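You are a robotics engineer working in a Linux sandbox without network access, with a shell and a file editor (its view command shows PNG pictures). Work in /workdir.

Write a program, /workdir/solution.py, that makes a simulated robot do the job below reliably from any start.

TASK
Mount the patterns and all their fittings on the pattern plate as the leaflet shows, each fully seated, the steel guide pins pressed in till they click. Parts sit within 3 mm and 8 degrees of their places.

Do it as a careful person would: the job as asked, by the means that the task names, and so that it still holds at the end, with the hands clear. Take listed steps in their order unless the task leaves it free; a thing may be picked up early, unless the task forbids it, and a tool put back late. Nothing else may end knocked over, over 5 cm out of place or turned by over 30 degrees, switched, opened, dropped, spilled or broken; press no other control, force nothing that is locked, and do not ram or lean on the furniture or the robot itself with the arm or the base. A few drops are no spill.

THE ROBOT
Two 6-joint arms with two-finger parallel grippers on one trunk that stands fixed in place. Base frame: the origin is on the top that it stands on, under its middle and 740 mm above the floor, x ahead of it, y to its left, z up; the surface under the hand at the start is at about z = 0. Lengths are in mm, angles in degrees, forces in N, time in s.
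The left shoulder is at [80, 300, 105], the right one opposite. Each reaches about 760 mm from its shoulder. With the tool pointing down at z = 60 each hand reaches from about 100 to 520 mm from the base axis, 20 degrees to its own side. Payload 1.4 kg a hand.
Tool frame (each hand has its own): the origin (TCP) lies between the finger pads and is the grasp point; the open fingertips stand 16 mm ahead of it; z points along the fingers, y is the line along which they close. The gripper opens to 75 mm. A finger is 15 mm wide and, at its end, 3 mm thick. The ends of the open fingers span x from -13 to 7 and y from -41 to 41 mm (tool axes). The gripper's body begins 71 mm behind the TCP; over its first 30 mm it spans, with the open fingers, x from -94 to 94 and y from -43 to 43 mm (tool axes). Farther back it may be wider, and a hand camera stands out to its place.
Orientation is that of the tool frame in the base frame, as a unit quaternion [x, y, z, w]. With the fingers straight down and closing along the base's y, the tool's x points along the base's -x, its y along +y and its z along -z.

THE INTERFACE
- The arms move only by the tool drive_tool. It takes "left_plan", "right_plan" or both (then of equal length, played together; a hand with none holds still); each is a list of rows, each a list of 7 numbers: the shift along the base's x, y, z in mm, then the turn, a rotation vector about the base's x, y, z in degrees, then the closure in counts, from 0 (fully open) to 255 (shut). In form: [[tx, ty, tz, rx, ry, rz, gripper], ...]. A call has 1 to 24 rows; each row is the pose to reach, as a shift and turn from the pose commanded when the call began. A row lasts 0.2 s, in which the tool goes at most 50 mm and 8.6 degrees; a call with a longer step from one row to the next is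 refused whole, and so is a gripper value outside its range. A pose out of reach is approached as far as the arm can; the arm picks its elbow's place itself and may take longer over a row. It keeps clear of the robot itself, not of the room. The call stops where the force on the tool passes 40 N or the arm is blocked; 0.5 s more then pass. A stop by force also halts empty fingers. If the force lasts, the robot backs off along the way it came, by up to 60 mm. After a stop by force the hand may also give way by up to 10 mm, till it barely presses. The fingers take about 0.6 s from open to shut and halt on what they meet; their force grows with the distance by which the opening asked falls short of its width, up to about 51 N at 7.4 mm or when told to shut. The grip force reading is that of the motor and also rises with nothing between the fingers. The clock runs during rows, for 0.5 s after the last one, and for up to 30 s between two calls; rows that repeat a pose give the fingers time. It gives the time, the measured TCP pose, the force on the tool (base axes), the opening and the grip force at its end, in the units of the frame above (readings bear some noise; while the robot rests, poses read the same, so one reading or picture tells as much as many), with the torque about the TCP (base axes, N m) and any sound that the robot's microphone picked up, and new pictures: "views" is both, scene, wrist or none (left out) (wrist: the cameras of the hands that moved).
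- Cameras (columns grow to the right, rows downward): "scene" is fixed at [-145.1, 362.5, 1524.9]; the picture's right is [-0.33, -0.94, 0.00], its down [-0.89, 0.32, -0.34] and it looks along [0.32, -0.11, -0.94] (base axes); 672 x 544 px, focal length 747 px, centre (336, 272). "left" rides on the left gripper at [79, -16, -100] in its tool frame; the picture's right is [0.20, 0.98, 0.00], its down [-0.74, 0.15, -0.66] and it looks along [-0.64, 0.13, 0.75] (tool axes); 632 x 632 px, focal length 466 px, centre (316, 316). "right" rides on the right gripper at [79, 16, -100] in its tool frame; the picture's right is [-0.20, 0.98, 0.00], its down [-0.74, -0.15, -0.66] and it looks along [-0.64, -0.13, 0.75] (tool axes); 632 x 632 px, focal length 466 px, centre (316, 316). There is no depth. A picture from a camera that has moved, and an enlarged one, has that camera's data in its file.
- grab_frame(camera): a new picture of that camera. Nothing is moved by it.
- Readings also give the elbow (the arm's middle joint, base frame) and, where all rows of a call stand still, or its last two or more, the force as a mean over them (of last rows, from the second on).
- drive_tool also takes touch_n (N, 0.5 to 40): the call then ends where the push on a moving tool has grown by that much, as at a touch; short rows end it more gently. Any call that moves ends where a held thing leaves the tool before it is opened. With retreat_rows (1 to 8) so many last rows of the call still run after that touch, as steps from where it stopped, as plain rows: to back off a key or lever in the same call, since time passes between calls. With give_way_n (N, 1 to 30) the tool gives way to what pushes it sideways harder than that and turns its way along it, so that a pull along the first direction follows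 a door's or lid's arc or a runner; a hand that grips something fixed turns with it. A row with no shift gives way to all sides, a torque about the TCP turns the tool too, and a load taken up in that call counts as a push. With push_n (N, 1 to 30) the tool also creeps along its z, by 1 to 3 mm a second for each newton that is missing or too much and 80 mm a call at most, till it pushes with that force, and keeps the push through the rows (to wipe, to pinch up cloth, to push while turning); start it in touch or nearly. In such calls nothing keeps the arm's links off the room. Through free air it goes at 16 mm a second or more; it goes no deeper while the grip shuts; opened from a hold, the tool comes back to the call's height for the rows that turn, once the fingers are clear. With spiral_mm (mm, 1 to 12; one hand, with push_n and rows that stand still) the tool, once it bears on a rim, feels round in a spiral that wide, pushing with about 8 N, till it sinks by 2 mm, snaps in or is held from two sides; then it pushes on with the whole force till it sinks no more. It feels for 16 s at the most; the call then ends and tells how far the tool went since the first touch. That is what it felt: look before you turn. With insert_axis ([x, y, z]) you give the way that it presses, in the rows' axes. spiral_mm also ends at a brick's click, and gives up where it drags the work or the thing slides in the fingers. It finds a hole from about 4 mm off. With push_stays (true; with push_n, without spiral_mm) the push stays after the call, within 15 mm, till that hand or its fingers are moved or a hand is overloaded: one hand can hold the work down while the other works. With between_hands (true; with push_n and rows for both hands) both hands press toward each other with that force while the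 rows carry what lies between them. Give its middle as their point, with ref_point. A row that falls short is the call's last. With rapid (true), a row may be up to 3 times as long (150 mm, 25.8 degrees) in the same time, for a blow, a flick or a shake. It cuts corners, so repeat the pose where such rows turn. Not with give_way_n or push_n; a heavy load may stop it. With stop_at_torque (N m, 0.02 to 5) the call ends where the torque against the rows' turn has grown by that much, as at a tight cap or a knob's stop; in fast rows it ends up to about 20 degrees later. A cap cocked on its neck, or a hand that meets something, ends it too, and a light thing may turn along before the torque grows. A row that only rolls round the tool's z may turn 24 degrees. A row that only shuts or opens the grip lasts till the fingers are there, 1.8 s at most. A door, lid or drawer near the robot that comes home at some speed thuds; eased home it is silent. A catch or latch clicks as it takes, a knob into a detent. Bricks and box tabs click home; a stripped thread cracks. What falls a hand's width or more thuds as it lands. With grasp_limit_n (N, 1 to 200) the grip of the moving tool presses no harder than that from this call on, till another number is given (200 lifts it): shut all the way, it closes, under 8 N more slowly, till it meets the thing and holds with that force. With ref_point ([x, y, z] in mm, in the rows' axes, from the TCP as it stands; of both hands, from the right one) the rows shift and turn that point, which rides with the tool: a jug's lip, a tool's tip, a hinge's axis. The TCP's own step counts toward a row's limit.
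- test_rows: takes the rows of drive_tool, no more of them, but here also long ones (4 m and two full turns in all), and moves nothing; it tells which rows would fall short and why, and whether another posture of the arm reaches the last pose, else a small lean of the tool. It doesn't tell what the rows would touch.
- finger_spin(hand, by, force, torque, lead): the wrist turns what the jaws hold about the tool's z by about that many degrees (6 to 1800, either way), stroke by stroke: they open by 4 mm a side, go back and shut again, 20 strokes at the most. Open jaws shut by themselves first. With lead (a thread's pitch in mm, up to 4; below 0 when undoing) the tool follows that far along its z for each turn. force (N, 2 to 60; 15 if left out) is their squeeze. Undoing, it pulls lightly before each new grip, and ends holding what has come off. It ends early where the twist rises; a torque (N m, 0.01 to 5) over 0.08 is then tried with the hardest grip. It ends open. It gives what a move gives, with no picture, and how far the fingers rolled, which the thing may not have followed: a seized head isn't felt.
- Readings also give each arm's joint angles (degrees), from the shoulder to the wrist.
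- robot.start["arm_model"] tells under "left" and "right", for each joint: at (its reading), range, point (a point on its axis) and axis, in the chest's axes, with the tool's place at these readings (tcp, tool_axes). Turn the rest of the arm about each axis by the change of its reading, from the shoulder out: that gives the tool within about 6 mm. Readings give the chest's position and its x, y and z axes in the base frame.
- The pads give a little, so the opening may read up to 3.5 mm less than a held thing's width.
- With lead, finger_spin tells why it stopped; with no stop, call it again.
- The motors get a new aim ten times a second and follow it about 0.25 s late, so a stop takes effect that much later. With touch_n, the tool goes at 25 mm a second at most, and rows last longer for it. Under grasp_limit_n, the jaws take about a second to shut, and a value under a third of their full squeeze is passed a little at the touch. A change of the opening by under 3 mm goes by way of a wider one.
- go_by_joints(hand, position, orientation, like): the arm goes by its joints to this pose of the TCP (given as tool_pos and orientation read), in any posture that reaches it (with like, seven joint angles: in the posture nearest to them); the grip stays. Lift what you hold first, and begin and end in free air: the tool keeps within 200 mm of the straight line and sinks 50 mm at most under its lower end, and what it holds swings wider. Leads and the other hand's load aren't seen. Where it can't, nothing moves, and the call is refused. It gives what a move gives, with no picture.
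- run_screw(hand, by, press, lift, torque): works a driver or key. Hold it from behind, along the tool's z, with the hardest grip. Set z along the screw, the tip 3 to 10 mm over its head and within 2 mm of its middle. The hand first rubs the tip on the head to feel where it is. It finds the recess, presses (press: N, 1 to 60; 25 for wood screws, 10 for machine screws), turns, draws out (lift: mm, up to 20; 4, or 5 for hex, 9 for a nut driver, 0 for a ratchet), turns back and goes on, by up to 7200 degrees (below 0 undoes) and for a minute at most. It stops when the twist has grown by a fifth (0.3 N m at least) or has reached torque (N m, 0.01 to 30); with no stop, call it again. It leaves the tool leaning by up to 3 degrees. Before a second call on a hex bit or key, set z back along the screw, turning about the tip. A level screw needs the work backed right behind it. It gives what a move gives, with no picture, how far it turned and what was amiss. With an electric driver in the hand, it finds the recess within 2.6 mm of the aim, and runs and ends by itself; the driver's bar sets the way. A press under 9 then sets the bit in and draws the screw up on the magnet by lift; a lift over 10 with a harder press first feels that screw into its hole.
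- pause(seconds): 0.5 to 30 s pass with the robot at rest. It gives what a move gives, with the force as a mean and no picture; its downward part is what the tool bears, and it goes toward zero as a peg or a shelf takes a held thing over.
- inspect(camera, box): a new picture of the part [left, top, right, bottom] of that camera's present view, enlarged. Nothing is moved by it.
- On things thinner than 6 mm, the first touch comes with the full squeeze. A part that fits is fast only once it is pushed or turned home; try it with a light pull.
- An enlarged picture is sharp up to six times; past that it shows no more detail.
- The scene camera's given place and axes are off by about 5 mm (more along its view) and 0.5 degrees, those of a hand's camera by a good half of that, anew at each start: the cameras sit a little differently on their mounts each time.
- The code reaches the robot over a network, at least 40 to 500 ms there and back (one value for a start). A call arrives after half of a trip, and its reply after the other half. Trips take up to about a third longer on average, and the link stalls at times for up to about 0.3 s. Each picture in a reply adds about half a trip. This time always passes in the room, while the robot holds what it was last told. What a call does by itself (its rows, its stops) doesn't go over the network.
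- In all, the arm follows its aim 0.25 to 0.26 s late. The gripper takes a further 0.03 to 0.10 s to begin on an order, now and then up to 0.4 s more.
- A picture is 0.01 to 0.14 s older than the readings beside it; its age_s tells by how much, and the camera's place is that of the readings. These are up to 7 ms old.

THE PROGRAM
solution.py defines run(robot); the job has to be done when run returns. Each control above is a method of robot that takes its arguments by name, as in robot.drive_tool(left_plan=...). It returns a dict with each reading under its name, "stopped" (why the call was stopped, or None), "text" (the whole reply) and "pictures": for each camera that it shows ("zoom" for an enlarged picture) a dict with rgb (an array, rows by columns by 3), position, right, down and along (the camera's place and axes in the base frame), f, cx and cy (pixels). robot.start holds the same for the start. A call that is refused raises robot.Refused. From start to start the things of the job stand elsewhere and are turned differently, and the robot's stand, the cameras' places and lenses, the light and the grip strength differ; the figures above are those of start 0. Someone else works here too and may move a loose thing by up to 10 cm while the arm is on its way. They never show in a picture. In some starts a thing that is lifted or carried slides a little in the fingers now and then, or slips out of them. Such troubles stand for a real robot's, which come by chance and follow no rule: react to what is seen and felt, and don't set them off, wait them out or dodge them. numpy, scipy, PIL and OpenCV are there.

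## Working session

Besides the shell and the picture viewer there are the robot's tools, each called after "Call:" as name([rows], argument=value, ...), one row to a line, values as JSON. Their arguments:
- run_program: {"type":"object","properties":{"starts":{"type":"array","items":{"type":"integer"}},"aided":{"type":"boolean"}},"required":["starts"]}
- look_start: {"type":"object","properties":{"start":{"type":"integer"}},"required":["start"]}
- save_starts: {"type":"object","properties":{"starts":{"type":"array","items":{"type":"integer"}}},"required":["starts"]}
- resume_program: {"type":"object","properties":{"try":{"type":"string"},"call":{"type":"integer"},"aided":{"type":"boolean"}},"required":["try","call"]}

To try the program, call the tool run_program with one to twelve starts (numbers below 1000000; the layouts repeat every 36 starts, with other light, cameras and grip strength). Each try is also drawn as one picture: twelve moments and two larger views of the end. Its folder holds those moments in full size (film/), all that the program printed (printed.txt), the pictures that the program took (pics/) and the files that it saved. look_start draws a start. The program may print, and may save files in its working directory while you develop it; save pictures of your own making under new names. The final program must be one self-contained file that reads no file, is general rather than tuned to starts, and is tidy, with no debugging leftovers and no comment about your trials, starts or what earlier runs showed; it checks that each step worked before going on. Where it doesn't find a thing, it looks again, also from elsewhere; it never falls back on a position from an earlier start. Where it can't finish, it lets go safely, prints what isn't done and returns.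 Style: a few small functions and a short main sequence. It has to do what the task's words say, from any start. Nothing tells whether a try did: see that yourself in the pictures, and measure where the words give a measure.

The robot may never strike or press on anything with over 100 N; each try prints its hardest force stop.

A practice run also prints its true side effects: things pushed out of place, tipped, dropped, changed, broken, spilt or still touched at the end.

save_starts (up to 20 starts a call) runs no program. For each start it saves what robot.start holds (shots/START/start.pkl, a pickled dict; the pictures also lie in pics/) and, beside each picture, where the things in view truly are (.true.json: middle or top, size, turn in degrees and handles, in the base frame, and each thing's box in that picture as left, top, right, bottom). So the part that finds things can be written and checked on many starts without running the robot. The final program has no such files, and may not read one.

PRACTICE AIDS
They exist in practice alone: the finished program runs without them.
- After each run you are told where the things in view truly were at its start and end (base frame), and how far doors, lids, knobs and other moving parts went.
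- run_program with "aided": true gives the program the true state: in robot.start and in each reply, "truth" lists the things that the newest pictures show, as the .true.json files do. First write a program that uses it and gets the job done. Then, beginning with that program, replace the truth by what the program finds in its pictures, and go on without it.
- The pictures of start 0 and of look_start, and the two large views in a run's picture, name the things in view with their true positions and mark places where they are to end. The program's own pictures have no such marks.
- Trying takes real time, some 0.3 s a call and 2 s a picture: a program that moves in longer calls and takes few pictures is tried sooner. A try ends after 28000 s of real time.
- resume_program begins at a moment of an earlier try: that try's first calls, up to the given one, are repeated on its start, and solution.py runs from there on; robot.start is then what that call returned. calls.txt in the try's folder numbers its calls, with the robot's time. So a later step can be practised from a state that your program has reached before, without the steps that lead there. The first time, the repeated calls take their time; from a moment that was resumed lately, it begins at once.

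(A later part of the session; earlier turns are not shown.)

Call:
run_program(starts=[9,10,14,15,16,20,21,23])

```text
start 9: the program ran to its end; ended at 2108 s after 1074 calls; force stops 0; side effects: none; picture: runs/039_start9/film.png
truly, at the start (base frame, mm): flange pattern middle [201.0, 402.0, 17.0], turned 158.0 degrees; wheel pattern middle [532.0, 323.0, 16.0], turned -23.0 degrees; bearing pattern middle [362.0, 497.0, 25.0], turned -177.0 degrees; lever pattern middle [509.0, 439.0, 16.0], turned 20.0 degrees; sprue base middle [521.0, -119.0, 13.0], turned -88.0 degrees; runner bar middle [238.0, 574.0, 12.0], turned 54.0 degrees; runner bar middle [499.0, 612.0, 12.0], turned -29.0 degrees; gate block middle [534.0, 94.0, 9.0], turned 175.0 degrees; gate block middle [188.0, 74.0, 9.0], turned 49.0 degrees; gate block middle [108.0, -14.0, 9.0], turned -55.0 degrees; gate block middle [492.0, 106.0, 9.0], turned 119.0 degrees; core print middle [275.0, -160.0, 16.0], turned 172.0 degrees; core print middle [326.0, -360.0, 16.0], turned 92.0 degrees; core print middle [460.0, -377.0, 16.0], turned -164.0 degrees; riser pin middle [618.0, -237.0, 31.0], turned 125.0 degrees; riser pin middle [546.0, -31.0, 31.0], turned -172.0 degrees
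truly, at the end (base frame, mm): flange pattern middle [412.0, 198.0, 31.0], turned 90.0 degrees; wheel pattern middle [414.0, 42.0, 30.0], turned -66.0 degrees; bearing pattern middle [295.0, 198.0, 39.0], turned -90.0 degrees; lever pattern middle [291.0, 19.0, 30.0], turned -90.0 degrees; sprue base middle [349.0, 120.0, 27.0], turned -42.0 degrees; runner bar middle [349.0, 26.0, 26.0], turned -90.0 degrees; runner bar middle [350.0, 213.0, 26.0], turned 90.0 degrees; gate block middle [327.0, 42.0, 23.0], turned 90.0 degrees; gate block middle [327.0, 197.0, 23.0], turned 90.0 degrees; gate block middle [371.0, 42.0, 23.0], turned 90.0 degrees; gate block middle [372.0, 198.0, 23.0], turned 90.0 degrees; core print middle [411.0, 198.0, 53.0], turned -142.0 degrees; core print middle [413.0, 41.0, 50.0], turned -177.0 degrees; core print middle [291.0, 41.0, 50.0], turned -98.0 degrees; riser pin middle [350.0, 267.0, 57.0], turned -144.0 degrees; riser pin middle [349.0, -28.0, 57.0], turned -156.0 degrees
survey 101 46 Counter() []
TESTDROP 154 runner bar [385. 265.  77.]
FAILURE 155 runner bar it slipped out of the fingers
TESTDROP 322 bearing pattern [364. 400.  96.]
FAILURE 323 bearing pattern it slipped out of the fingers
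FAILURE 579 gate block it does not go into its seat
FAILURE 760 sprue pin the hand can't reach there
TESTDROP 809 sprue pin [308.  62. 143.]
FAILURE 810 sprue pin it slipped out of the fingers
DONE {} cpu 139

start 10: the program ran to its end; ended at 2618 s after 1422 calls; force stops 0; side effects: none; picture: runs/039_start10/film.png
truly, at the start (base frame, mm): flange pattern middle [118.0, 521.0, 17.0], turned -44.0 degrees; wheel pattern middle [457.0, 554.0, 16.0], turned 74.0 degrees; bearing pattern middle [403.0, 459.0, 25.0], turned -10.0 degrees; lever pattern middle [572.0, 547.0, 16.0], turned -64.0 degrees; sprue base middle [571.0, -47.0, 13.0], turned -144.0 degrees; runner bar middle [106.0, 625.0, 12.0], turned -2.0 degrees; runner bar middle [603.0, 680.0, 12.0], turned 32.0 degrees; gate block middle [240.0, -25.0, 9.0], turned 53.0 degrees; gate block middle [300.0, -7.0, 9.0], turned -100.0 degrees; gate block middle [197.0, 270.0, 9.0], turned -96.0 degrees; gate block middle [365.0, -69.0, 9.0], turned 169.0 degrees; core print middle [398.0, -291.0, 16.0], turned -173.0 degrees; core print middle [402.0, -197.0, 25.0], turned 21.0 degrees; core print middle [148.0, 264.0, 16.0], turned -148.0 degrees; riser pin middle [338.0, -133.0, 40.0], turned -62.0 degrees; riser pin middle [150.0, -136.0, 31.0], turned -9.0 degrees
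truly, at the end (base frame, mm): flange pattern middle [412.0, 298.0, 31.0], turned 90.0 degrees; wheel pattern middle [414.0, 142.0, 30.0], turned 17.0 degrees; bearing pattern middle [295.0, 297.0, 39.0], turned 90.0 degrees; lever pattern middle [291.0, 120.0, 30.0], turned -91.0 degrees; sprue base middle [350.0, 220.0, 27.0], turned -53.0 degrees; runner bar middle [349.0, 126.0, 26.0], turned -90.0 degrees; runner bar middle [349.0, 314.0, 26.0], turned 90.0 degrees; gate block middle [327.0, 142.0, 23.0], turned 90.0 degrees; gate block middle [371.0, 298.0, 23.0], turned -90.0 degrees; gate block middle [327.0, 298.0, 23.0], turned -90.0 degrees; gate block middle [372.0, 141.0, 23.0], turned -89.0 degrees; core print middle [414.0, 141.0, 50.0], turned -125.0 degrees; core print middle [412.0, 298.0, 53.0], turned 77.0 degrees; core print middle [116.0, 250.0, 11.0], turned 117.0 degrees; riser pin middle [349.0, 72.0, 57.0], turned -43.0 degrees; riser pin middle [349.0, 367.0, 57.0], turned 83.0 degrees
survey 99 36 Counter() []
FAILURE 136 runner bar it does not sit in its seat
TESTDROP 191 runner bar [415. 700.  51.]
FAILURE 192 runner bar it slipped out of the fingers
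TESTDROP 423 lever pattern [514. 545. 145.]
FAILURE 424 lever pattern it slipped out of the fingers
FAILURE 529 gate block the plate can't be made out
TESTDROP 725 core print [262. 296. 113.]
FAILURE 726 core print it slipped out of the fingers
FALLEN 753 [265.1 284.8  31.6] [('core ', [277.0, 318.0, 25.0], [-0.93, 0.13, 0.33], 0.0), ('core ', [277.0, 317.0, 24.0], [-0.92, 0.12, 0.38], 0.0), ('core ', [277.0, 318.0, 25.0], [-0.95, 0.11, 0.3], 0.0)]
FALLEN 765 [265.7 310.6  37.7] [('core ', [275.0, 275.0, 31.0], [-1.0, -0.09, 0.0], 0.0), ('core ', [276.0, 274.0, 30.0], [-0.99, -0.15, 0.07], 0.0), ('core ', [276.0, 275.0, 30.0], [-0.99, -0.12, 0.06], 0.0)]
FALLEN 872 [266.5 288.3  32.4] [('core ', [276.0, 323.0, 30.0], [-0.66, 0.54, -0.52], 0.0), ('core ', [276.0, 323.0, 30.0], [-0.65, 0.56, -0.51], 0.0), ('core ', [276.0, 323.0, 31.0], [-0.61, 0.59, -0.53], 0.0)]
FALLEN 904 [ 596.2 -140.6   25.6] [('core ', [610.0, -150.0, 73.0], [-0.52, 0.21, 0.83], 0.0), ('core ', [610.0, -150.0, 73.0], [-0.54, 0.22, 0.81], 0.0), ('core ', [609.0, -150.0, 73.0], [-0.49, 0.23, 0.84], 0.0)]
FAILURE 904 core print it is nowhere to be seen
FALLEN 957 [ 598.1 -148.3   28.3] [('core ', [612.0, -149.0, 70.0], [-0.45, 0.41, 0.8], 0.0), ('core ', [612.0, -149.0, 70.0], [-0.48, 0.38, 0.79], 0.0), ('core ', [612.0, -149.0, 69.0], [-0.45, 0.41, 0.8], 0.0)]
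FAILURE 957 core print it is nowhere to be seen
FAILURE 1010 core print it is nowhere to be seen
A core print could not be mounted: it is nowhere to be seen.
UNSEATED 1239 bearing pattern [297.8 300.   39. ]
FALLEN 1262 [280.2 285.2  38.1] [('beari', [288.0, 299.0, 43.0], [0.38, -0.0, 0.93], 0.92), ('beari', [288.0, 299.0, 43.0], [0.38, -0.0, 0.93], 0.92), ('beari', [288.0, 299.0, 43.0], [0.38, -0.0, 0.93], 0.91)]
FAILURE 1329 core print it is nowhere to be seen
FAILURE 1369 core print it is nowhere to be seen
FAILURE 1407 core print it is nowhere to be seen
A core print could not be mounted: it is nowhere to be seen.
DONE {'core print': 1} cpu 217

start 14: the program ran to its end; ended at 3850 s after 1986 calls; force stops 2, the hardest at 41 N; side effects: plate riser0 on the floor; picture: runs/039_start14/film.png
truly, at the start (base frame, mm): flange pattern middle [144.0, 178.0, 17.0], turned 66.0 degrees; wheel pattern middle [237.0, 384.0, 16.0], turned -51.0 degrees; bearing pattern middle [421.0, 625.0, 25.0], turned 70.0 degrees; lever pattern middle [526.0, 383.0, 16.0], turned -25.0 degrees; sprue base middle [523.0, 145.0, 13.0], turned -105.0 degrees; runner bar middle [253.0, 516.0, 12.0], turned 152.0 degrees; runner bar middle [419.0, 477.0, 12.0], turned 89.0 degrees; gate block middle [508.0, -41.0, 9.0], turned -104.0 degrees; gate block middle [601.0, -179.0, 9.0], turned -2.0 degrees; gate block middle [303.0, -414.0, 9.0], turned -78.0 degrees; gate block middle [315.0, -170.0, 9.0], turned -171.0 degrees; core print middle [384.0, -151.0, 16.0], turned -168.0 degrees; core print middle [346.0, -100.0, 16.0], turned -56.0 degrees; core print middle [124.0, 28.0, 16.0], turned 167.0 degrees; riser pin middle [387.0, -391.0, 31.0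], turned 62.0 degrees; riser pin middle [132.0, -144.0, 31.0], turned 169.0 degrees
truly, at the end (base frame, mm): flange pattern middle [411.0, 198.0, 31.0], turned -90.0 degrees; wheel pattern middle [413.0, 42.0, 30.0], turned 10.0 degrees; bearing pattern middle [302.0, 205.0, 42.0], turned -98.0 degrees; lever pattern middle [291.0, 20.0, 30.0], turned -90.0 degrees; sprue base middle [349.0, 120.0, 27.0], turned -25.0 degrees; runner bar middle [349.0, 214.0, 26.0], turned 90.0 degrees; runner bar middle [349.0, 26.0, 26.0], turned -90.0 degrees; gate block middle [371.0, 198.0, 23.0], turned 90.0 degrees; gate block middle [372.0, 42.0, 23.0], turned 91.0 degrees; gate block middle [392.0, 354.0, 9.0], turned 108.0 degrees; gate block middle [326.0, 42.0, 23.0], turned 89.0 degrees; core print middle [413.0, 42.0, 50.0], turned -149.0 degrees; core print middle [411.0, 198.0, 53.0], turned -5.0 degrees; core print middle [291.0, 42.0, 50.0], turned -155.0 degrees; riser pin middle [349.0, -28.0, 57.0], turned 17.0 degrees; sprue pin middle [349.0, 119.0, 69.0], turned -75.0 degrees
ock the arm met something
A gate block could not be mounted: the arm met something.
TESTDROP 1006 riser pin [ 411. -337.  148.]
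FAILURE 1007 riser pin it slipped out of the fingers
FALLEN 1030 [296.9 263.4  37. ] [('riser', [307.0, 258.0, 27.0], [-0.98, -0.01, -0.18], 0.0), ('riser', [307.0, 258.0, 27.0], [-0.99, -0.0, -0.15], 0.0), ('riser', [307.0, 258.0, 28.0], [-0.98, -0.01, -0.21], 0.0)]
FAILURE 1099 riser pin it is nowhere to be seen
FAILURE 1139 riser pin it is nowhere to be seen
FAILURE 1177 riser pin it is nowhere to be seen
A riser pin could not be mounted: it slipped out of the fingers; it is nowhere to be seen.
UNSEATED 1274 bearing pattern [291.2 207.5  39. ]
FALLEN 1302 [289.3 248.9  33.2] [('beari', [285.0, 241.0, 50.0], [0.97, 0.18, -0.19], 0.09), ('riser', [297.0, 216.0, 34.0], [0.94, 0.13, 0.3], 0.04), ('beari', [304.0, 252.0, 50.0], [0.85, 0.52, -0.12], 0.04)]
FALLEN 1357 [293.8 244.7  34.3] [('beari', [299.0, 214.0, 41.0], [0.28, -0.55, -0.78], 0.76), ('beari', [301.0, 215.0, 40.0], [0.35, -0.55, -0.76], 0.61), ('beari', [289.0, 234.0, 68.0], [-0.26, 0.57, 0.78], 0.43)]
FAILURE 1357 bearing pattern no hand can take it
FALLEN 1377 [292.9 216.2  38.5] [('beari', [292.0, 223.0, 48.0], [-0.09, 0.19, 0.98], 0.25), ('beari', [292.0, 224.0, 49.0], [-0.09, 0.21, 0.97], 0.24), ('beari', [292.0, 223.0, 48.0], [-0.09, 0.18, 0.98], 0.24)]
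FALLEN 1396 [293.2 246.3  36. ] [('beari', [294.0, 215.0, 44.0], [0.04, -0.53, -0.85], 0.52), ('beari', [290.0, 235.0, 75.0], [0.12, 0.4, -0.91], 0.23), ('beari', [294.0, 235.0, 69.0], [0.58, 0.58, 0.58], 0.08)]
FAILURE 1396 bearing pattern no hand can take it
FALLEN 1419 [291.4 216.7  38.3] [('beari', [298.0, 215.0, 42.0], [0.28, -0.54, -0.8], 0.92), ('beari', [298.0, 215.0, 42.0], [0.28, -0.54, -0.8], 0.92), ('beari', [298.0, 215.0, 42.0], [0.28, -0.54, -0.8], 0.92)]
FAILURE 1419 bearing pattern no hand can take it
A bearing pattern could not be mounted: no hand can take it.
FALLEN 1439 [291.7 213.   37.1] [('beari', [299.0, 214.0, 42.0], [0.28, -0.53, -0.8], 0.92), ('beari', [295.0, 214.0, 43.0], [0.12, -0.54, -0.83], 0.57), ('beari', [291.0, 215.0, 37.0], [-0.15, -0.41, -0.9], 0.37)]
A gate block could not be mounted: it stayed out of reach.
FAILURE 1890 riser pin it is nowhere to be seen
FAILURE 1928 riser pin it is nowhere to be seen
FAILURE 1967 riser pin it is nowhere to be seen
A riser pin could not be mounted: it is nowhere to be seen.
DONE {'bearing pattern': 1, 'gate block': 1, 'riser pin': 1} cpu 273

start 15: the program ran to its end; ended at 2631 s after 1191 calls; force stops 0; side effects: none; picture: runs/039_start15/film.png
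truly, at the start (base frame, mm): flange pattern middle [172.0, 671.0, 17.0], turned -95.0 degrees; wheel pattern middle [426.0, 634.0, 16.0], turned -50.0 degrees; bearing pattern middle [563.0, 607.0, 25.0], turned 95.0 degrees; lever pattern middle [517.0, 355.0, 16.0], turned 106.0 degrees; sprue base middle [592.0, 24.0, 13.0], turned -94.0 degrees; runner bar middle [73.0, 509.0, 12.0], turned 164.0 degrees; runner bar middle [337.0, 473.0, 12.0], turned 20.0 degrees; gate block middle [553.0, -58.0, 9.0], turned 176.0 degrees; gate block middle [455.0, -4.0, 9.0], turned -97.0 degrees; gate block middle [423.0, -57.0, 9.0], turned -123.0 degrees; gate block middle [646.0, -110.0, 9.0], turned 153.0 degrees; core print middle [351.0, -292.0, 16.0], turned -102.0 degrees; core print middle [343.0, -13.0, 16.0], turned -81.0 degrees; core print middle [202.0, -154.0, 16.0], turned 131.0 degrees; riser pin middle [267.0, -285.0, 31.0], turned -157.0 degrees; riser pin middle [123.0, 26.0, 31.0], turned 43.0 degrees
truly, at the end (base frame, mm): flange pattern middle [412.0, 298.0, 31.0], turned -90.0 degrees; wheel pattern middle [414.0, 142.0, 30.0], turned -115.0 degrees; bearing pattern middle [296.0, 297.0, 39.0], turned 90.0 degrees; lever pattern middle [292.0, 119.0, 30.0], turned -90.0 degrees; sprue base middle [350.0, 220.0, 27.0], turned -46.0 degrees; runner bar middle [351.0, 314.0, 26.0], turned 90.0 degrees; runner bar middle [349.0, 126.0, 26.0], turned -90.0 degrees; gate block middle [327.0, 141.0, 23.0], turned 90.0 degrees; gate block middle [329.0, 298.0, 23.0], turned -90.0 degrees; gate block middle [373.0, 298.0, 23.0], turned -90.0 degrees; gate block middle [372.0, 143.0, 23.0], turned -90.0 degrees; core print middle [291.0, 142.0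, 50.0], turned -44.0 degrees; core print middle [413.0, 298.0, 53.0], turned 53.0 degrees; core print middle [414.0, 142.0, 50.0], turned 114.0 degrees; riser pin middle [350.0, 368.0, 57.0], turned -68.0 degrees; riser pin middle [349.0, 73.0, 57.0], turned 68.0 degrees
survey 99 39 Counter() []
TESTDROP 286 flange pattern [326. 551. 103.]
FAILURE 287 flange pattern it slipped out of the fingers
FAILURE 370 bearing pattern it is not where it was
FAILURE 378 bearing pattern it is not where it was
FAILURE 386 bearing pattern it is not where it was
A bearing pattern could not be mounted: it is not where it was.
TESTDROP 484 gate block [431.  15.  84.]
FAILURE 485 gate block it slipped out of the fingers
FAILURE 587 gate block it is out of reach
FAILURE 672 gate block it does not go into its seat
TESTDROP 732 core print [343.  55. 103.]
FAILURE 733 core print it slipped out of the fingers
FALLEN 777 [342.2  47.3  52.2] [('core ', [342.0, 55.0, 54.0], [-0.04, 0.14, 0.99], 0.75), ('core ', [342.0, 55.0, 54.0], [-0.04, 0.14, 0.99], 0.75), ('core ', [342.0, 55.0, 54.0], [-0.04, 0.14, 0.99], 0.71)]
DONE {} cpu 175

start 16: the program ran to its end; ended at 3053 s after 1721 calls; force stops 0; side effects: none; picture: runs/039_start16/film.png
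truly, at the start (base frame, mm): flange pattern middle [156.0, 458.0, 17.0], turned -64.0 degrees; wheel pattern middle [449.0, 751.0, 16.0], turned 50.0 degrees; bearing pattern middle [341.0, 709.0, 25.0], turned 91.0 degrees; lever pattern middle [454.0, 509.0, 16.0], turned -52.0 degrees; sprue base middle [605.0, -115.0, 13.0], turned 178.0 degrees; runner bar middle [160.0, 618.0, 12.0], turned 138.0 degrees; runner bar middle [608.0, 574.0, 12.0], turned 161.0 degrees; gate block middle [500.0, 158.0, 9.0], turned -163.0 degrees; gate block middle [130.0, 77.0, 9.0], turned 128.0 degrees; gate block middle [542.0, 82.0, 9.0], turned -62.0 degrees; gate block middle [550.0, -80.0, 9.0], turned 68.0 degrees; core print middle [447.0, -12.0, 16.0], turned -165.0 degrees; core print middle [102.0, 169.0, 16.0], turned 67.0 degrees; core print middle [557.0, -220.0, 16.0], turned 180.0 degrees; riser pin middle [94.0, -161.0, 31.0], turned 19.0 degrees; riser pin middle [344.0, -276.0, 31.0], turned -66.0 degrees
truly, at the end (base frame, mm): 
survey 105 43 Counter() []
TESTDROP 273 flange pattern [384. 352. 111.]
FAILURE 274 flange pattern it slipped out of the fingers
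FALLEN 295 [385.7 325.8  37.6] [('flang', [388.0, 343.0, 44.0], [0.31, -0.16, 0.94], 0.91), ('flang', [388.0, 343.0, 44.0], [0.31, -0.16, 0.94], 0.91), ('flang', [388.0, 343.0, 44.0], [0.31, -0.16, 0.94], 0.91)]
TESTDROP 454 gate block [355. 287. 103.]
FAILURE 455 gate block it slipped out of the fingers
A gate block could not be mounted: it stayed out of reach.
TESTDROP 1035 core print [132. 156.  80.]
FAILURE 1036 core print it slipped out of the fingers
FAILURE 1151 core print it is not where it was
FALLEN 1172 [115.3  99.5  16.4] [('core ', [115.0, 98.0, 15.0], [-0.01, -0.01, -1.0], 0.62), ('core ', [115.0, 97.0, 15.0], [-0.03, 0.08, -1.0], 0.58), ('core ', [115.0, 99.0, 17.0], [-0.02, 0.14, -0.99], 0.38)]
FAILURE 1178 core print no hand can take it
FALLEN 1198 [115.2  98.4  17.3] [('core ', [114.0, 97.0, 16.0], [-0.01, 0.04, -1.0], 0.8), ('core ', [114.0, 97.0, 16.0], [-0.0, 0.05, -1.0], 0.78), ('core ', [114.0, 97.0, 15.0], [0.0, 0.05, -1.0], 0.77)]
FAILURE 1204 core print no hand can take it
FAILURE 1318 core print it does not go into its seat
FAILURE 1342 core print it is not where it was
FALLEN 1363 [153.9  16.5  16.9] [('core ', [154.0, 19.0, 12.0], [0.06, -0.51, 0.86], 0.34), ('core ', [151.0, 21.0, 14.0], [0.21, -0.63, 0.75], 0.3), ('core ', [151.0, 22.0, 15.0], [0.25, -0.7, 0.67], 0.29)]
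FAILURE 1391 core print it is not where it was
A core print could not be mounted: it is not where it was; no hand can take it; it does not go into its seat.
FALLEN 1413 [154.6  18.5  18.1] [('core ', [157.0, 20.0, 9.0], [-0.13, -0.81, 0.57], 0.3), ('core ', [157.0, 21.0, 10.0], [-0.14, -0.79, 0.6], 0.26), ('core ', [157.0, 21.0, 10.0], [-0.12, -0.84, 0.53], 0.26)]
DONE {'gate block': 1, 'core print': 1} cpu 292

start 20: the program ran to its end; ended at 2871 s after 2354 calls; force stops 0; side effects: none; picture: runs/039_start20/film.png
truly, at the start (base frame, mm): flange pattern middle [166.0, 450.0, 17.0], turned -51.0 degrees; wheel pattern middle [438.0, 293.0, 16.0], turned -155.0 degrees; bearing pattern middle [-34.0, 212.0, 25.0], turned 15.0 degrees; lever pattern middle [470.0, 502.0, 16.0], turned 92.0 degrees; sprue base middle [560.0, -136.0, 13.0], turned 1.0 degrees; runner bar middle [29.0, 499.0, 12.0], turned 28.0 degrees; runner bar middle [370.0, 582.0, 12.0], turned -55.0 degrees; gate block middle [445.0, -72.0, 9.0], turned -135.0 degrees; gate block middle [363.0, -437.0, 9.0], turned 50.0 degrees; gate block middle [227.0, -167.0, 9.0], turned -92.0 degrees; core print middle [339.0, -369.0, 16.0], turned 7.0 degrees; core print middle [38.0, 94.0, 16.0], turned -103.0 degrees; core print middle [242.0, -123.0, 16.0], turned 24.0 degrees; riser pin middle [462.0, -13.0, 31.0], turned -143.0 degrees; riser pin middle [-19.0, -259.0, 31.0], turned -153.0 degrees; sprue pin middle [369.0, -153.0, 41.0], turned -94.0 degrees
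truly, at the end (base frame, mm): flange pattern middle [312.0, 198.0, 31.0], turned -90.0 degrees; wheel pattern middle [314.0, 42.0, 30.0], turned 148.0 degrees; bearing pattern middle [195.0, 197.0, 39.0], turned 90.0 degrees; lever pattern middle [191.0, 20.0, 30.0], turned -90.0 degrees; sprue base middle [250.0, 120.0, 27.0], turned 77.0 degrees; runner bar middle [250.0, 25.0, 26.0], turned -90.0 degrees; runner bar middle [249.0, 214.0, 26.0], turned 90.0 degrees; gate block middle [272.0, 198.0, 23.0], turned 90.0 degrees; gate block middle [273.0, 41.0, 23.0], turned 90.0 degrees; gate block middle [228.0, 41.0, 23.0], turned -90.0 degrees; gate block middle [226.0, 198.0, 23.0], turned 90.0 degrees; core print middle [314.0, 42.0, 50.0], turned 6.0 degrees; core print middle [312.0, 198.0, 53.0], turned 160.0 degrees; riser pin middle [250.0, -28.0, 57.0], turned -135.0 degrees; riser pin middle [-19.0, -259.0, 31.0], turned -153.0 degrees; sprue pin middle [249.0, 119.0, 69.0], turned -6.0 degrees
ed out of the fingers
TESTDROP 786 core print [327. 188. 137.]
FAILURE 787 core print it slipped out of the fingers
FALLEN 813 [430.  126.1  15.1] [('core ', [435.0, 125.0, 11.0], [-0.89, -0.46, -0.05], 0.93), ('core ', [435.0, 125.0, 11.0], [-0.89, -0.46, -0.04], 0.93), ('core ', [435.0, 125.0, 11.0], [-0.89, -0.46, -0.05], 0.92)]
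FAILURE 930 core print it is not where it was
FAILURE 976 core print it slipped out of the fingers
FALLEN 1101 [639.5 -39.3  16.3] [('core ', [642.0, -32.0, 8.0], [1.0, 0.02, -0.04], 0.41), ('core ', [648.0, -32.0, 10.0], [-0.89, 0.45, -0.05], 0.33), ('core ', [641.0, -33.0, 11.0], [0.97, -0.24, -0.04], 0.31)]
FAILURE 1104 core print no hand can take it
FALLEN 1125 [635.2 -36.7  19. ] [('core ', [636.0, -32.0, 14.0], [0.77, -0.64, 0.02], 0.2), ('core ', [636.0, -32.0, 15.0], [0.78, -0.62, 0.13], 0.17), ('core ', [638.0, -34.0, 15.0], [-0.64, 0.73, -0.25], 0.17)]
FALLEN 1148 [467.2 -27.9  16. ] [('core ', [470.0, -18.0, 11.0], [-0.86, 0.51, -0.04], 0.0), ('core ', [469.0, -17.0, 11.0], [-0.86, 0.52, -0.04], 0.0), ('core ', [470.0, -18.0, 11.0], [-0.86, 0.51, -0.02], 0.0)]
FAILURE 1202 core print it is nowhere to be seen
FALLEN 1255 [640.6 -39.6  14.2] [('core ', [639.0, -31.0, 11.0], [0.85, -0.52, -0.04], 0.16), ('core ', [638.0, -31.0, 11.0], [0.79, -0.61, -0.05], 0.15), ('core ', [638.0, -31.0, 11.0], [0.85, -0.52, -0.05], 0.14)]
FAILURE 1255 core print it is nowhere to be seen
FAILURE 1293 core print it is nowhere to be seen
A core print could not be mounted: no hand can take it; it is nowhere to be seen.
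FAILURE 1451 riser pin no free way for the arm
FAILURE 1535 riser pin no free way for the arm
FAILURE 1619 riser pin no free way for the arm
A riser pin could not be mounted: no free way for the arm.
FAILURE 1625 guide pin no free way for the arm
FAILURE 1635 guide pin it is not where it was
FAILURE 1655 guide pin the hand can't reach there
FAILURE 1675 guide pin it is not where it was
FAILURE 1695 guide pin no free way for the arm
FAILURE 1716 guide pin no free way for the arm
A guide pin could not be mounted: no free way for the arm; it is not where it was; the hand can't reach there.
FAILURE 1779 guide pin it is not where it was
FAILURE 1858 guide pin the hand can't reach there
FAILURE 2092 guide pin the hand can't reach there
FAILURE 2331 guide pin the hand can't reach there
A guide pin could not be mounted: it is not where it was; the hand can't reach there.
DONE {'core print': 1, 'riser pin': 1, 'guide pin': 2} cpu 280

start 21: the program ran to its end; ended at 2573 s after 1302 calls; force stops 0; side effects: none; picture: runs/039_start21/film.png
truly, at the start (base frame, mm): flange pattern middle [140.0, 103.0, 17.0], turned -57.0 degrees; wheel pattern middle [348.0, 217.0, 16.0], turned 101.0 degrees; bearing pattern middle [456.0, 196.0, 25.0], turned -131.0 degrees; lever pattern middle [632.0, 136.0, 16.0], turned -18.0 degrees; sprue base middle [400.0, -620.0, 13.0], turned 97.0 degrees; runner bar middle [337.0, 368.0, 12.0], turned -86.0 degrees; runner bar middle [602.0, 341.0, 12.0], turned -167.0 degrees; gate block middle [196.0, -474.0, 9.0], turned -138.0 degrees; gate block middle [162.0, -86.0, 9.0], turned -114.0 degrees; gate block middle [490.0, -176.0, 9.0], turned 167.0 degrees; gate block middle [483.0, -373.0, 9.0], turned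 -49.0 degrees; core print middle [293.0, -332.0, 16.0], turned 99.0 degrees; core print middle [217.0, -403.0, 16.0], turned -148.0 degrees; core print middle [91.0, -91.0, 16.0], turned -16.0 degrees; riser pin middle [223.0, -305.0, 31.0], turned 67.0 degrees; riser pin middle [501.0, -231.0, 31.0], turned 86.0 degrees
truly, at the end (base frame, mm): flange pattern middle [412.0, -2.0, 31.0], turned 90.0 degrees; wheel pattern middle [414.0, -158.0, 30.0], turned 56.0 degrees; bearing pattern middle [295.0, -2.0, 39.0], turned 90.0 degrees; lever pattern middle [291.0, -180.0, 30.0], turned -91.0 degrees; sprue base middle [350.0, -80.0, 27.0], turned 151.0 degrees; runner bar middle [349.0, -175.0, 26.0], turned -90.0 degrees; runner bar middle [349.0, 14.0, 26.0], turned 90.0 degrees; gate block middle [327.0, -2.0, 23.0], turned -90.0 degrees; gate block middle [372.0, -3.0, 23.0], turned 90.0 degrees; gate block middle [327.0, -158.0, 23.0], turned -90.0 degrees; core print middle [413.0, -158.0, 50.0], turned 76.0 degrees; core print middle [292.0, -158.0, 50.0], turned -150.0 degrees; core print middle [412.0, -2.0, 53.0], turned 60.0 degrees; riser pin middle [350.0, -228.0, 57.0], turned -127.0 degrees; riser pin middle [349.0, 68.0, 57.0], turned 112.0 degrees; sprue pin middle [350.0, -80.0, 69.0], turned 115.0 degrees
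survey 103 43 Counter() [('gate block', 0.65), ('core print', 0.58)]
FAILURE 211 runner bar it does not go into its seat
TESTDROP 272 runner bar [564. 333.  93.]
FAILURE 273 runner bar it slipped out of the fingers
FAILURE 552 lever pattern the fingers missed it
FAILURE 563 lever pattern it is not where it was
TESTDROP 717 gate block [ 360. -163.  119.]
FAILURE 718 gate block it slipped out of the fingers
FALLEN 740 [ 372.1 -189.8   31.7] [('gate ', [369.0, -185.0, 29.0], [-0.84, -0.54, 0.07], 0.9), ('gate ', [368.0, -186.0, 29.0], [-0.89, -0.34, 0.29], 0.6), ('gate ', [368.0, -185.0, 29.0], [-0.91, -0.3, 0.29], 0.55)]
FAILURE 740 gate block no hand can take it
FALLEN 762 [ 371.8 -191.2   29.8] [('gate ', [368.0, -185.0, 29.0], [-0.83, -0.54, 0.12], 0.77), ('gate ', [373.0, -187.0, 23.0], [-0.89, 0.42, -0.18], 0.13), ('gate ', [372.0, -187.0, 23.0], [-0.9, 0.41, -0.17], 0.12)]
FAILURE 762 gate block no hand can take it
FALLEN 782 [ 371.3 -188.4   35.4] [('gate ', [369.0, -185.0, 29.0], [-0.84, -0.54, 0.1], 0.81), ('gate ', [368.0, -185.0, 29.0], [-0.85, -0.49, 0.19], 0.71), ('gate ', [368.0, -185.0, 29.0], [-0.85, -0.5, 0.17], 0.67)]
FAILURE 782 gate block no hand can take it
A gate block could not be mounted: it slipped out of the fingers; no hand can take it.
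FALLEN 803 [ 372.1 -191.6   31.8] [('gate ', [368.0, -186.0, 29.0], [-0.86, -0.49, 0.16], 0.66), ('gate ', [368.0, -186.0, 28.0], [-0.87, -0.41, 0.28], 0.58), ('gate ', [373.0, -187.0, 23.0], [-0.94, 0.23, 0.25], 0.13)]
TESTDROP 876 core print [ 385. -212.  104.]
FAILURE 877 core print it slipped out of the fingers
FAILURE 1222 gate block no hand can take it
FAILURE 1247 gate block no hand can take it
FALLEN 1274 [ 373.4 -190.8   32. ] [('gate ', [369.0, -187.0, 26.0], [-0.84, -0.5, 0.22], 0.73), ('gate ', [369.0, -187.0, 24.0], [-0.85, -0.47, 0.26], 0.66), ('gate ', [369.0, -185.0, 29.0], [0.01, 0.2, 0.98], 0.6)]
FAILURE 1274 gate block no hand can take it
A gate block could not be mounted: no hand can take it.
DONE {'gate block': 1} cpu 230

start 23: the program ran to its end; ended at 2162 s after 1181 calls; force stops 0; side effects: none; picture: runs/039_start23/film.png
truly, at the start (base frame, mm): flange pattern middle [219.0, 602.0, 17.0], turned 40.0 degrees; wheel pattern middle [181.0, 480.0, 16.0], turned 169.0 degrees; bearing pattern middle [227.0, 755.0, 25.0], turned -128.0 degrees; lever pattern middle [485.0, 636.0, 16.0], turned -121.0 degrees; sprue base middle [631.0, -150.0, 13.0], turned 125.0 degrees; runner bar middle [335.0, 657.0, 12.0], turned 114.0 degrees; runner bar middle [629.0, 594.0, 12.0], turned 87.0 degrees; gate block middle [210.0, 148.0, 9.0], turned 33.0 degrees; gate block middle [526.0, -57.0, 9.0], turned 0.0 degrees; gate block middle [294.0, 98.0, 9.0], turned -16.0 degrees; gate block middle [514.0, 127.0, 9.0], turned -48.0 degrees; core print middle [185.0, 85.0, 16.0], turned -146.0 degrees; core print middle [119.0, 3.0, 16.0], turned 98.0 degrees; core print middle [206.0, -10.0, 16.0], turned 155.0 degrees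; riser pin middle [499.0, -159.0, 31.0], turned 65.0 degrees; riser pin middle [403.0, 57.0, 31.0], turned -67.0 degrees
truly, at the end (base frame, mm): flange pattern middle [412.0, 397.0, 31.0], turned -90.0 degrees; wheel pattern middle [414.0, 242.0, 30.0], turned -75.0 degrees; bearing pattern middle [295.0, 398.0, 39.0], turned -90.0 degrees; lever pattern middle [291.0, 219.0, 30.0], turned -90.0 degrees; sprue base middle [350.0, 320.0, 27.0], turned -54.0 degrees; runner bar middle [350.0, 226.0, 26.0], turned -91.0 degrees; runner bar middle [629.0, 594.0, 12.0], turned 87.0 degrees; gate block middle [327.0, 399.0, 23.0], turned 90.0 degrees; gate block middle [327.0, 241.0, 23.0], turned 89.0 degrees; gate block middle [327.0, 200.0, 29.0], turned -91.0 degrees; gate block middle [368.0, 398.0, 23.0], turned -90.0 degrees; core print middle [412.0, 397.0, 53.0], turned -2.0 degrees; core print middle [413.0, 242.0, 50.0], turned -50.0 degrees; core print middle [382.0, 160.0, 31.0], turned 152.0 degrees; riser pin middle [499.0, -159.0, 31.0], turned 65.0 degrees; riser pin middle [349.0, 172.0, 57.0], turned -62.0 degrees
8.0, 206.0, 28.0], [0.86, 0.01, 0.51], 0.48), ('gate ', [328.0, 206.0, 28.0], [0.86, -0.0, 0.51], 0.45), ('gate ', [325.0, 206.0, 28.0], [0.09, 0.06, 0.99], 0.44)]
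FAILURE 601 gate block no hand can take it
FALLEN 622 [321.8 204.4  28.5] [('gate ', [327.0, 206.0, 26.0], [0.82, 0.03, 0.57], 0.46), ('gate ', [327.0, 206.0, 26.0], [0.79, 0.04, 0.61], 0.45), ('gate ', [327.0, 206.0, 26.0], [0.84, 0.04, 0.54], 0.45)]
FAILURE 622 gate block no hand can take it
A gate block could not be mounted: no hand can take it.
FALLEN 643 [322.9 203.6  34.3] [('gate ', [324.0, 205.0, 24.0], [-0.34, -0.5, 0.8], 0.43), ('gate ', [324.0, 204.0, 27.0], [-0.32, -0.49, 0.81], 0.42), ('gate ', [324.0, 204.0, 25.0], [-0.36, -0.48, 0.8], 0.36)]
TESTDROP 692 core print [401. 209. 100.]
FAILURE 693 core print it slipped out of the fingers
FAILURE 742 core print no hand can take it
FAILURE 758 core print no hand can take it
FAILURE 776 core print no hand can take it
A core print could not be mounted: no hand can take it.
FAILURE 955 runner bar no hand can take it
FAILURE 964 runner bar no hand can take it
FAILURE 973 runner bar no hand can take it
A runner bar could not be mounted: no hand can take it.
FAILURE 982 gate block no hand can take it
FALLEN 1006 [322.3 200.5  33.2] [('gate ', [327.0, 201.0, 28.0], [-0.04, -0.97, 0.22], 0.47), ('gate ', [329.0, 201.0, 27.0], [-0.14, -0.95, 0.26], 0.0), ('gate ', [330.0, 201.0, 27.0], [-0.15, -0.95, 0.27], 0.0)]
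FAILURE 1006 gate block no hand can take it
FALLEN 1035 [323.9 204.   31.7] [('gate ', [324.0, 203.0, 25.0], [-0.35, 0.32, 0.88], 0.17), ('gate ', [329.0, 204.0, 30.0], [-0.01, 0.64, 0.77], 0.0), ('gate ', [328.0, 204.0, 30.0], [0.01, 0.64, 0.77], 0.0)]
FALLEN 1081 [321.8 201.7  28. ] [('gate ', [327.0, 206.0, 24.0], [-0.75, -0.07, -0.66], 0.41), ('gate ', [322.0, 205.0, 25.0], [-0.76, -0.03, -0.65], 0.13), ('gate ', [324.0, 207.0, 27.0], [-0.86, 0.17, -0.48], 0.12)]
FAILURE 1081 gate block no hand can take it
A gate block could not be mounted: no hand can take it.
FALLEN 1103 [323.  199.7  32.2] [('gate ', [326.0, 204.0, 19.0], [-0.08, 0.93, 0.36], 0.71), ('gate ', [325.0, 205.0, 18.0], [-0.09, 0.9, 0.42], 0.61), ('gate ', [327.0, 204.0, 22.0], [-0.17, -0.4, 0.9], 0.59)]
FAILURE 1111 core print no hand can take it
FAILURE 1146 core print no hand can take it
FAILURE 1169 core print no hand can take it
A core print could not be mounted: no hand can take it.
DONE {'runner bar': 1, 'gate block': 1, 'core print': 1, 'riser pin': 1} cpu 228
```

```bash
cd /workdir; for s in 14 20 23; do echo == $s; cut -c1-150 runs/039_start$s/printed.txt | grep -v FALLEN | head -24; done; grep -h "dip\|lay\|draw\|runner bar \[" runs/039_start*/dbg.txt | head -0
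```

```text
== 14
survey 102 37 Counter() []
FAILURE 203 runner bar it does not go into its seat
TESTDROP 299 sprue base [380. 145.  81.]
FAILURE 300 sprue base it slipped out of the fingers
FAILURE 468 lever pattern it is not where it was
TESTDROP 493 lever pattern [474. 185. 184.]
FAILURE 494 lever pattern it slipped out of the fingers
FAILURE 613 gate block the arm met something
FAILURE 648 gate block the arm met something
FAILURE 685 gate block the arm met something
A gate block could not be mounted: the arm met something.
TESTDROP 1006 riser pin [ 411. -337.  148.]
FAILURE 1007 riser pin it slipped out of the fingers
FAILURE 1099 riser pin it is nowhere to be seen
FAILURE 1139 riser pin it is nowhere to be seen
FAILURE 1177 riser pin it is nowhere to be seen
A riser pin could not be mounted: it slipped out of the fingers; it is nowhere to be seen.
UNSEATED 1274 bearing pattern [291.2 207.5  39. ]
FAILURE 1357 bearing pattern no hand can take it
FAILURE 1396 bearing pattern no hand can take it
FAILURE 1419 bearing pattern no hand can take it
A bearing pattern could not be mounted: no hand can take it.
A gate block could not be mounted: it stayed out of reach.
FAILURE 1890 riser pin it is nowhere to be seen
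== 20
survey 167 59 Counter({'riser pin': 1}) []
TESTDROP 330 flange pattern [314. 266.  87.]
FAILURE 331 flange pattern it slipped out of the fingers
FAILURE 510 lever pattern it does not sit in its seat
TESTDROP 607 gate block [387.  40. 125.]
FAILURE 608 gate block it slipped out of the fingers
TESTDROP 786 core print [327. 188. 137.]
FAILURE 787 core print it slipped out of the fingers
FAILURE 930 core print it is not where it was
FAILURE 976 core print it slipped out of the fingers
FAILURE 1104 core print no hand can take it
FAILURE 1202 core print it is nowhere to be seen
FAILURE 1255 core print it is nowhere to be seen
FAILURE 1293 core print it is nowhere to be seen
A core print could not be mounted: no hand can take it; it is nowhere to be seen.
FAILURE 1451 riser pin no free way for the arm
FAILURE 1535 riser pin no free way for the arm
FAILURE 1619 riser pin no free way for the arm
A riser pin could not be mounted: no free way for the arm.
FAILURE 1625 guide pin no free way for the arm
FAILURE 1635 guide pin it is not where it was
FAILURE 1655 guide pin the hand can't reach there
FAILURE 1675 guide pin it is not where it was
FAILURE 1695 guide pin no free way for the arm
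== 23
survey 97 39 Counter() []
FAILURE 142 runner bar no hand can take it
FAILURE 150 runner bar no hand can take it
FAILURE 158 runner bar no hand can take it
A runner bar could not be mounted: no hand can take it.
TESTDROP 184 sprue base [300. -81.  79.]
FAILURE 185 sprue base it slipped out of the fingers
TESTDROP 470 gate block [314. 215.  89.]
FAILURE 471 gate block it slipped out of the fingers
FAILURE 579 gate block no hand can take it
FAILURE 601 gate block no hand can take it
FAILURE 622 gate block no hand can take it
A gate block could not be mounted: no hand can take it.
TESTDROP 692 core print [401. 209. 100.]
FAILURE 693 core print it slipped out of the fingers
FAILURE 742 core print no hand can take it
FAILURE 758 core print no hand can take it
FAILURE 776 core print no hand can take it
A core print could not be mounted: no hand can take it.
FAILURE 955 runner bar no hand can take it
FAILURE 964 runner bar no hand can take it
FAILURE 973 runner bar no hand can take it
A runner bar could not be mounted: no hand can take it.
FAILURE 982 gate block no hand can take it
```

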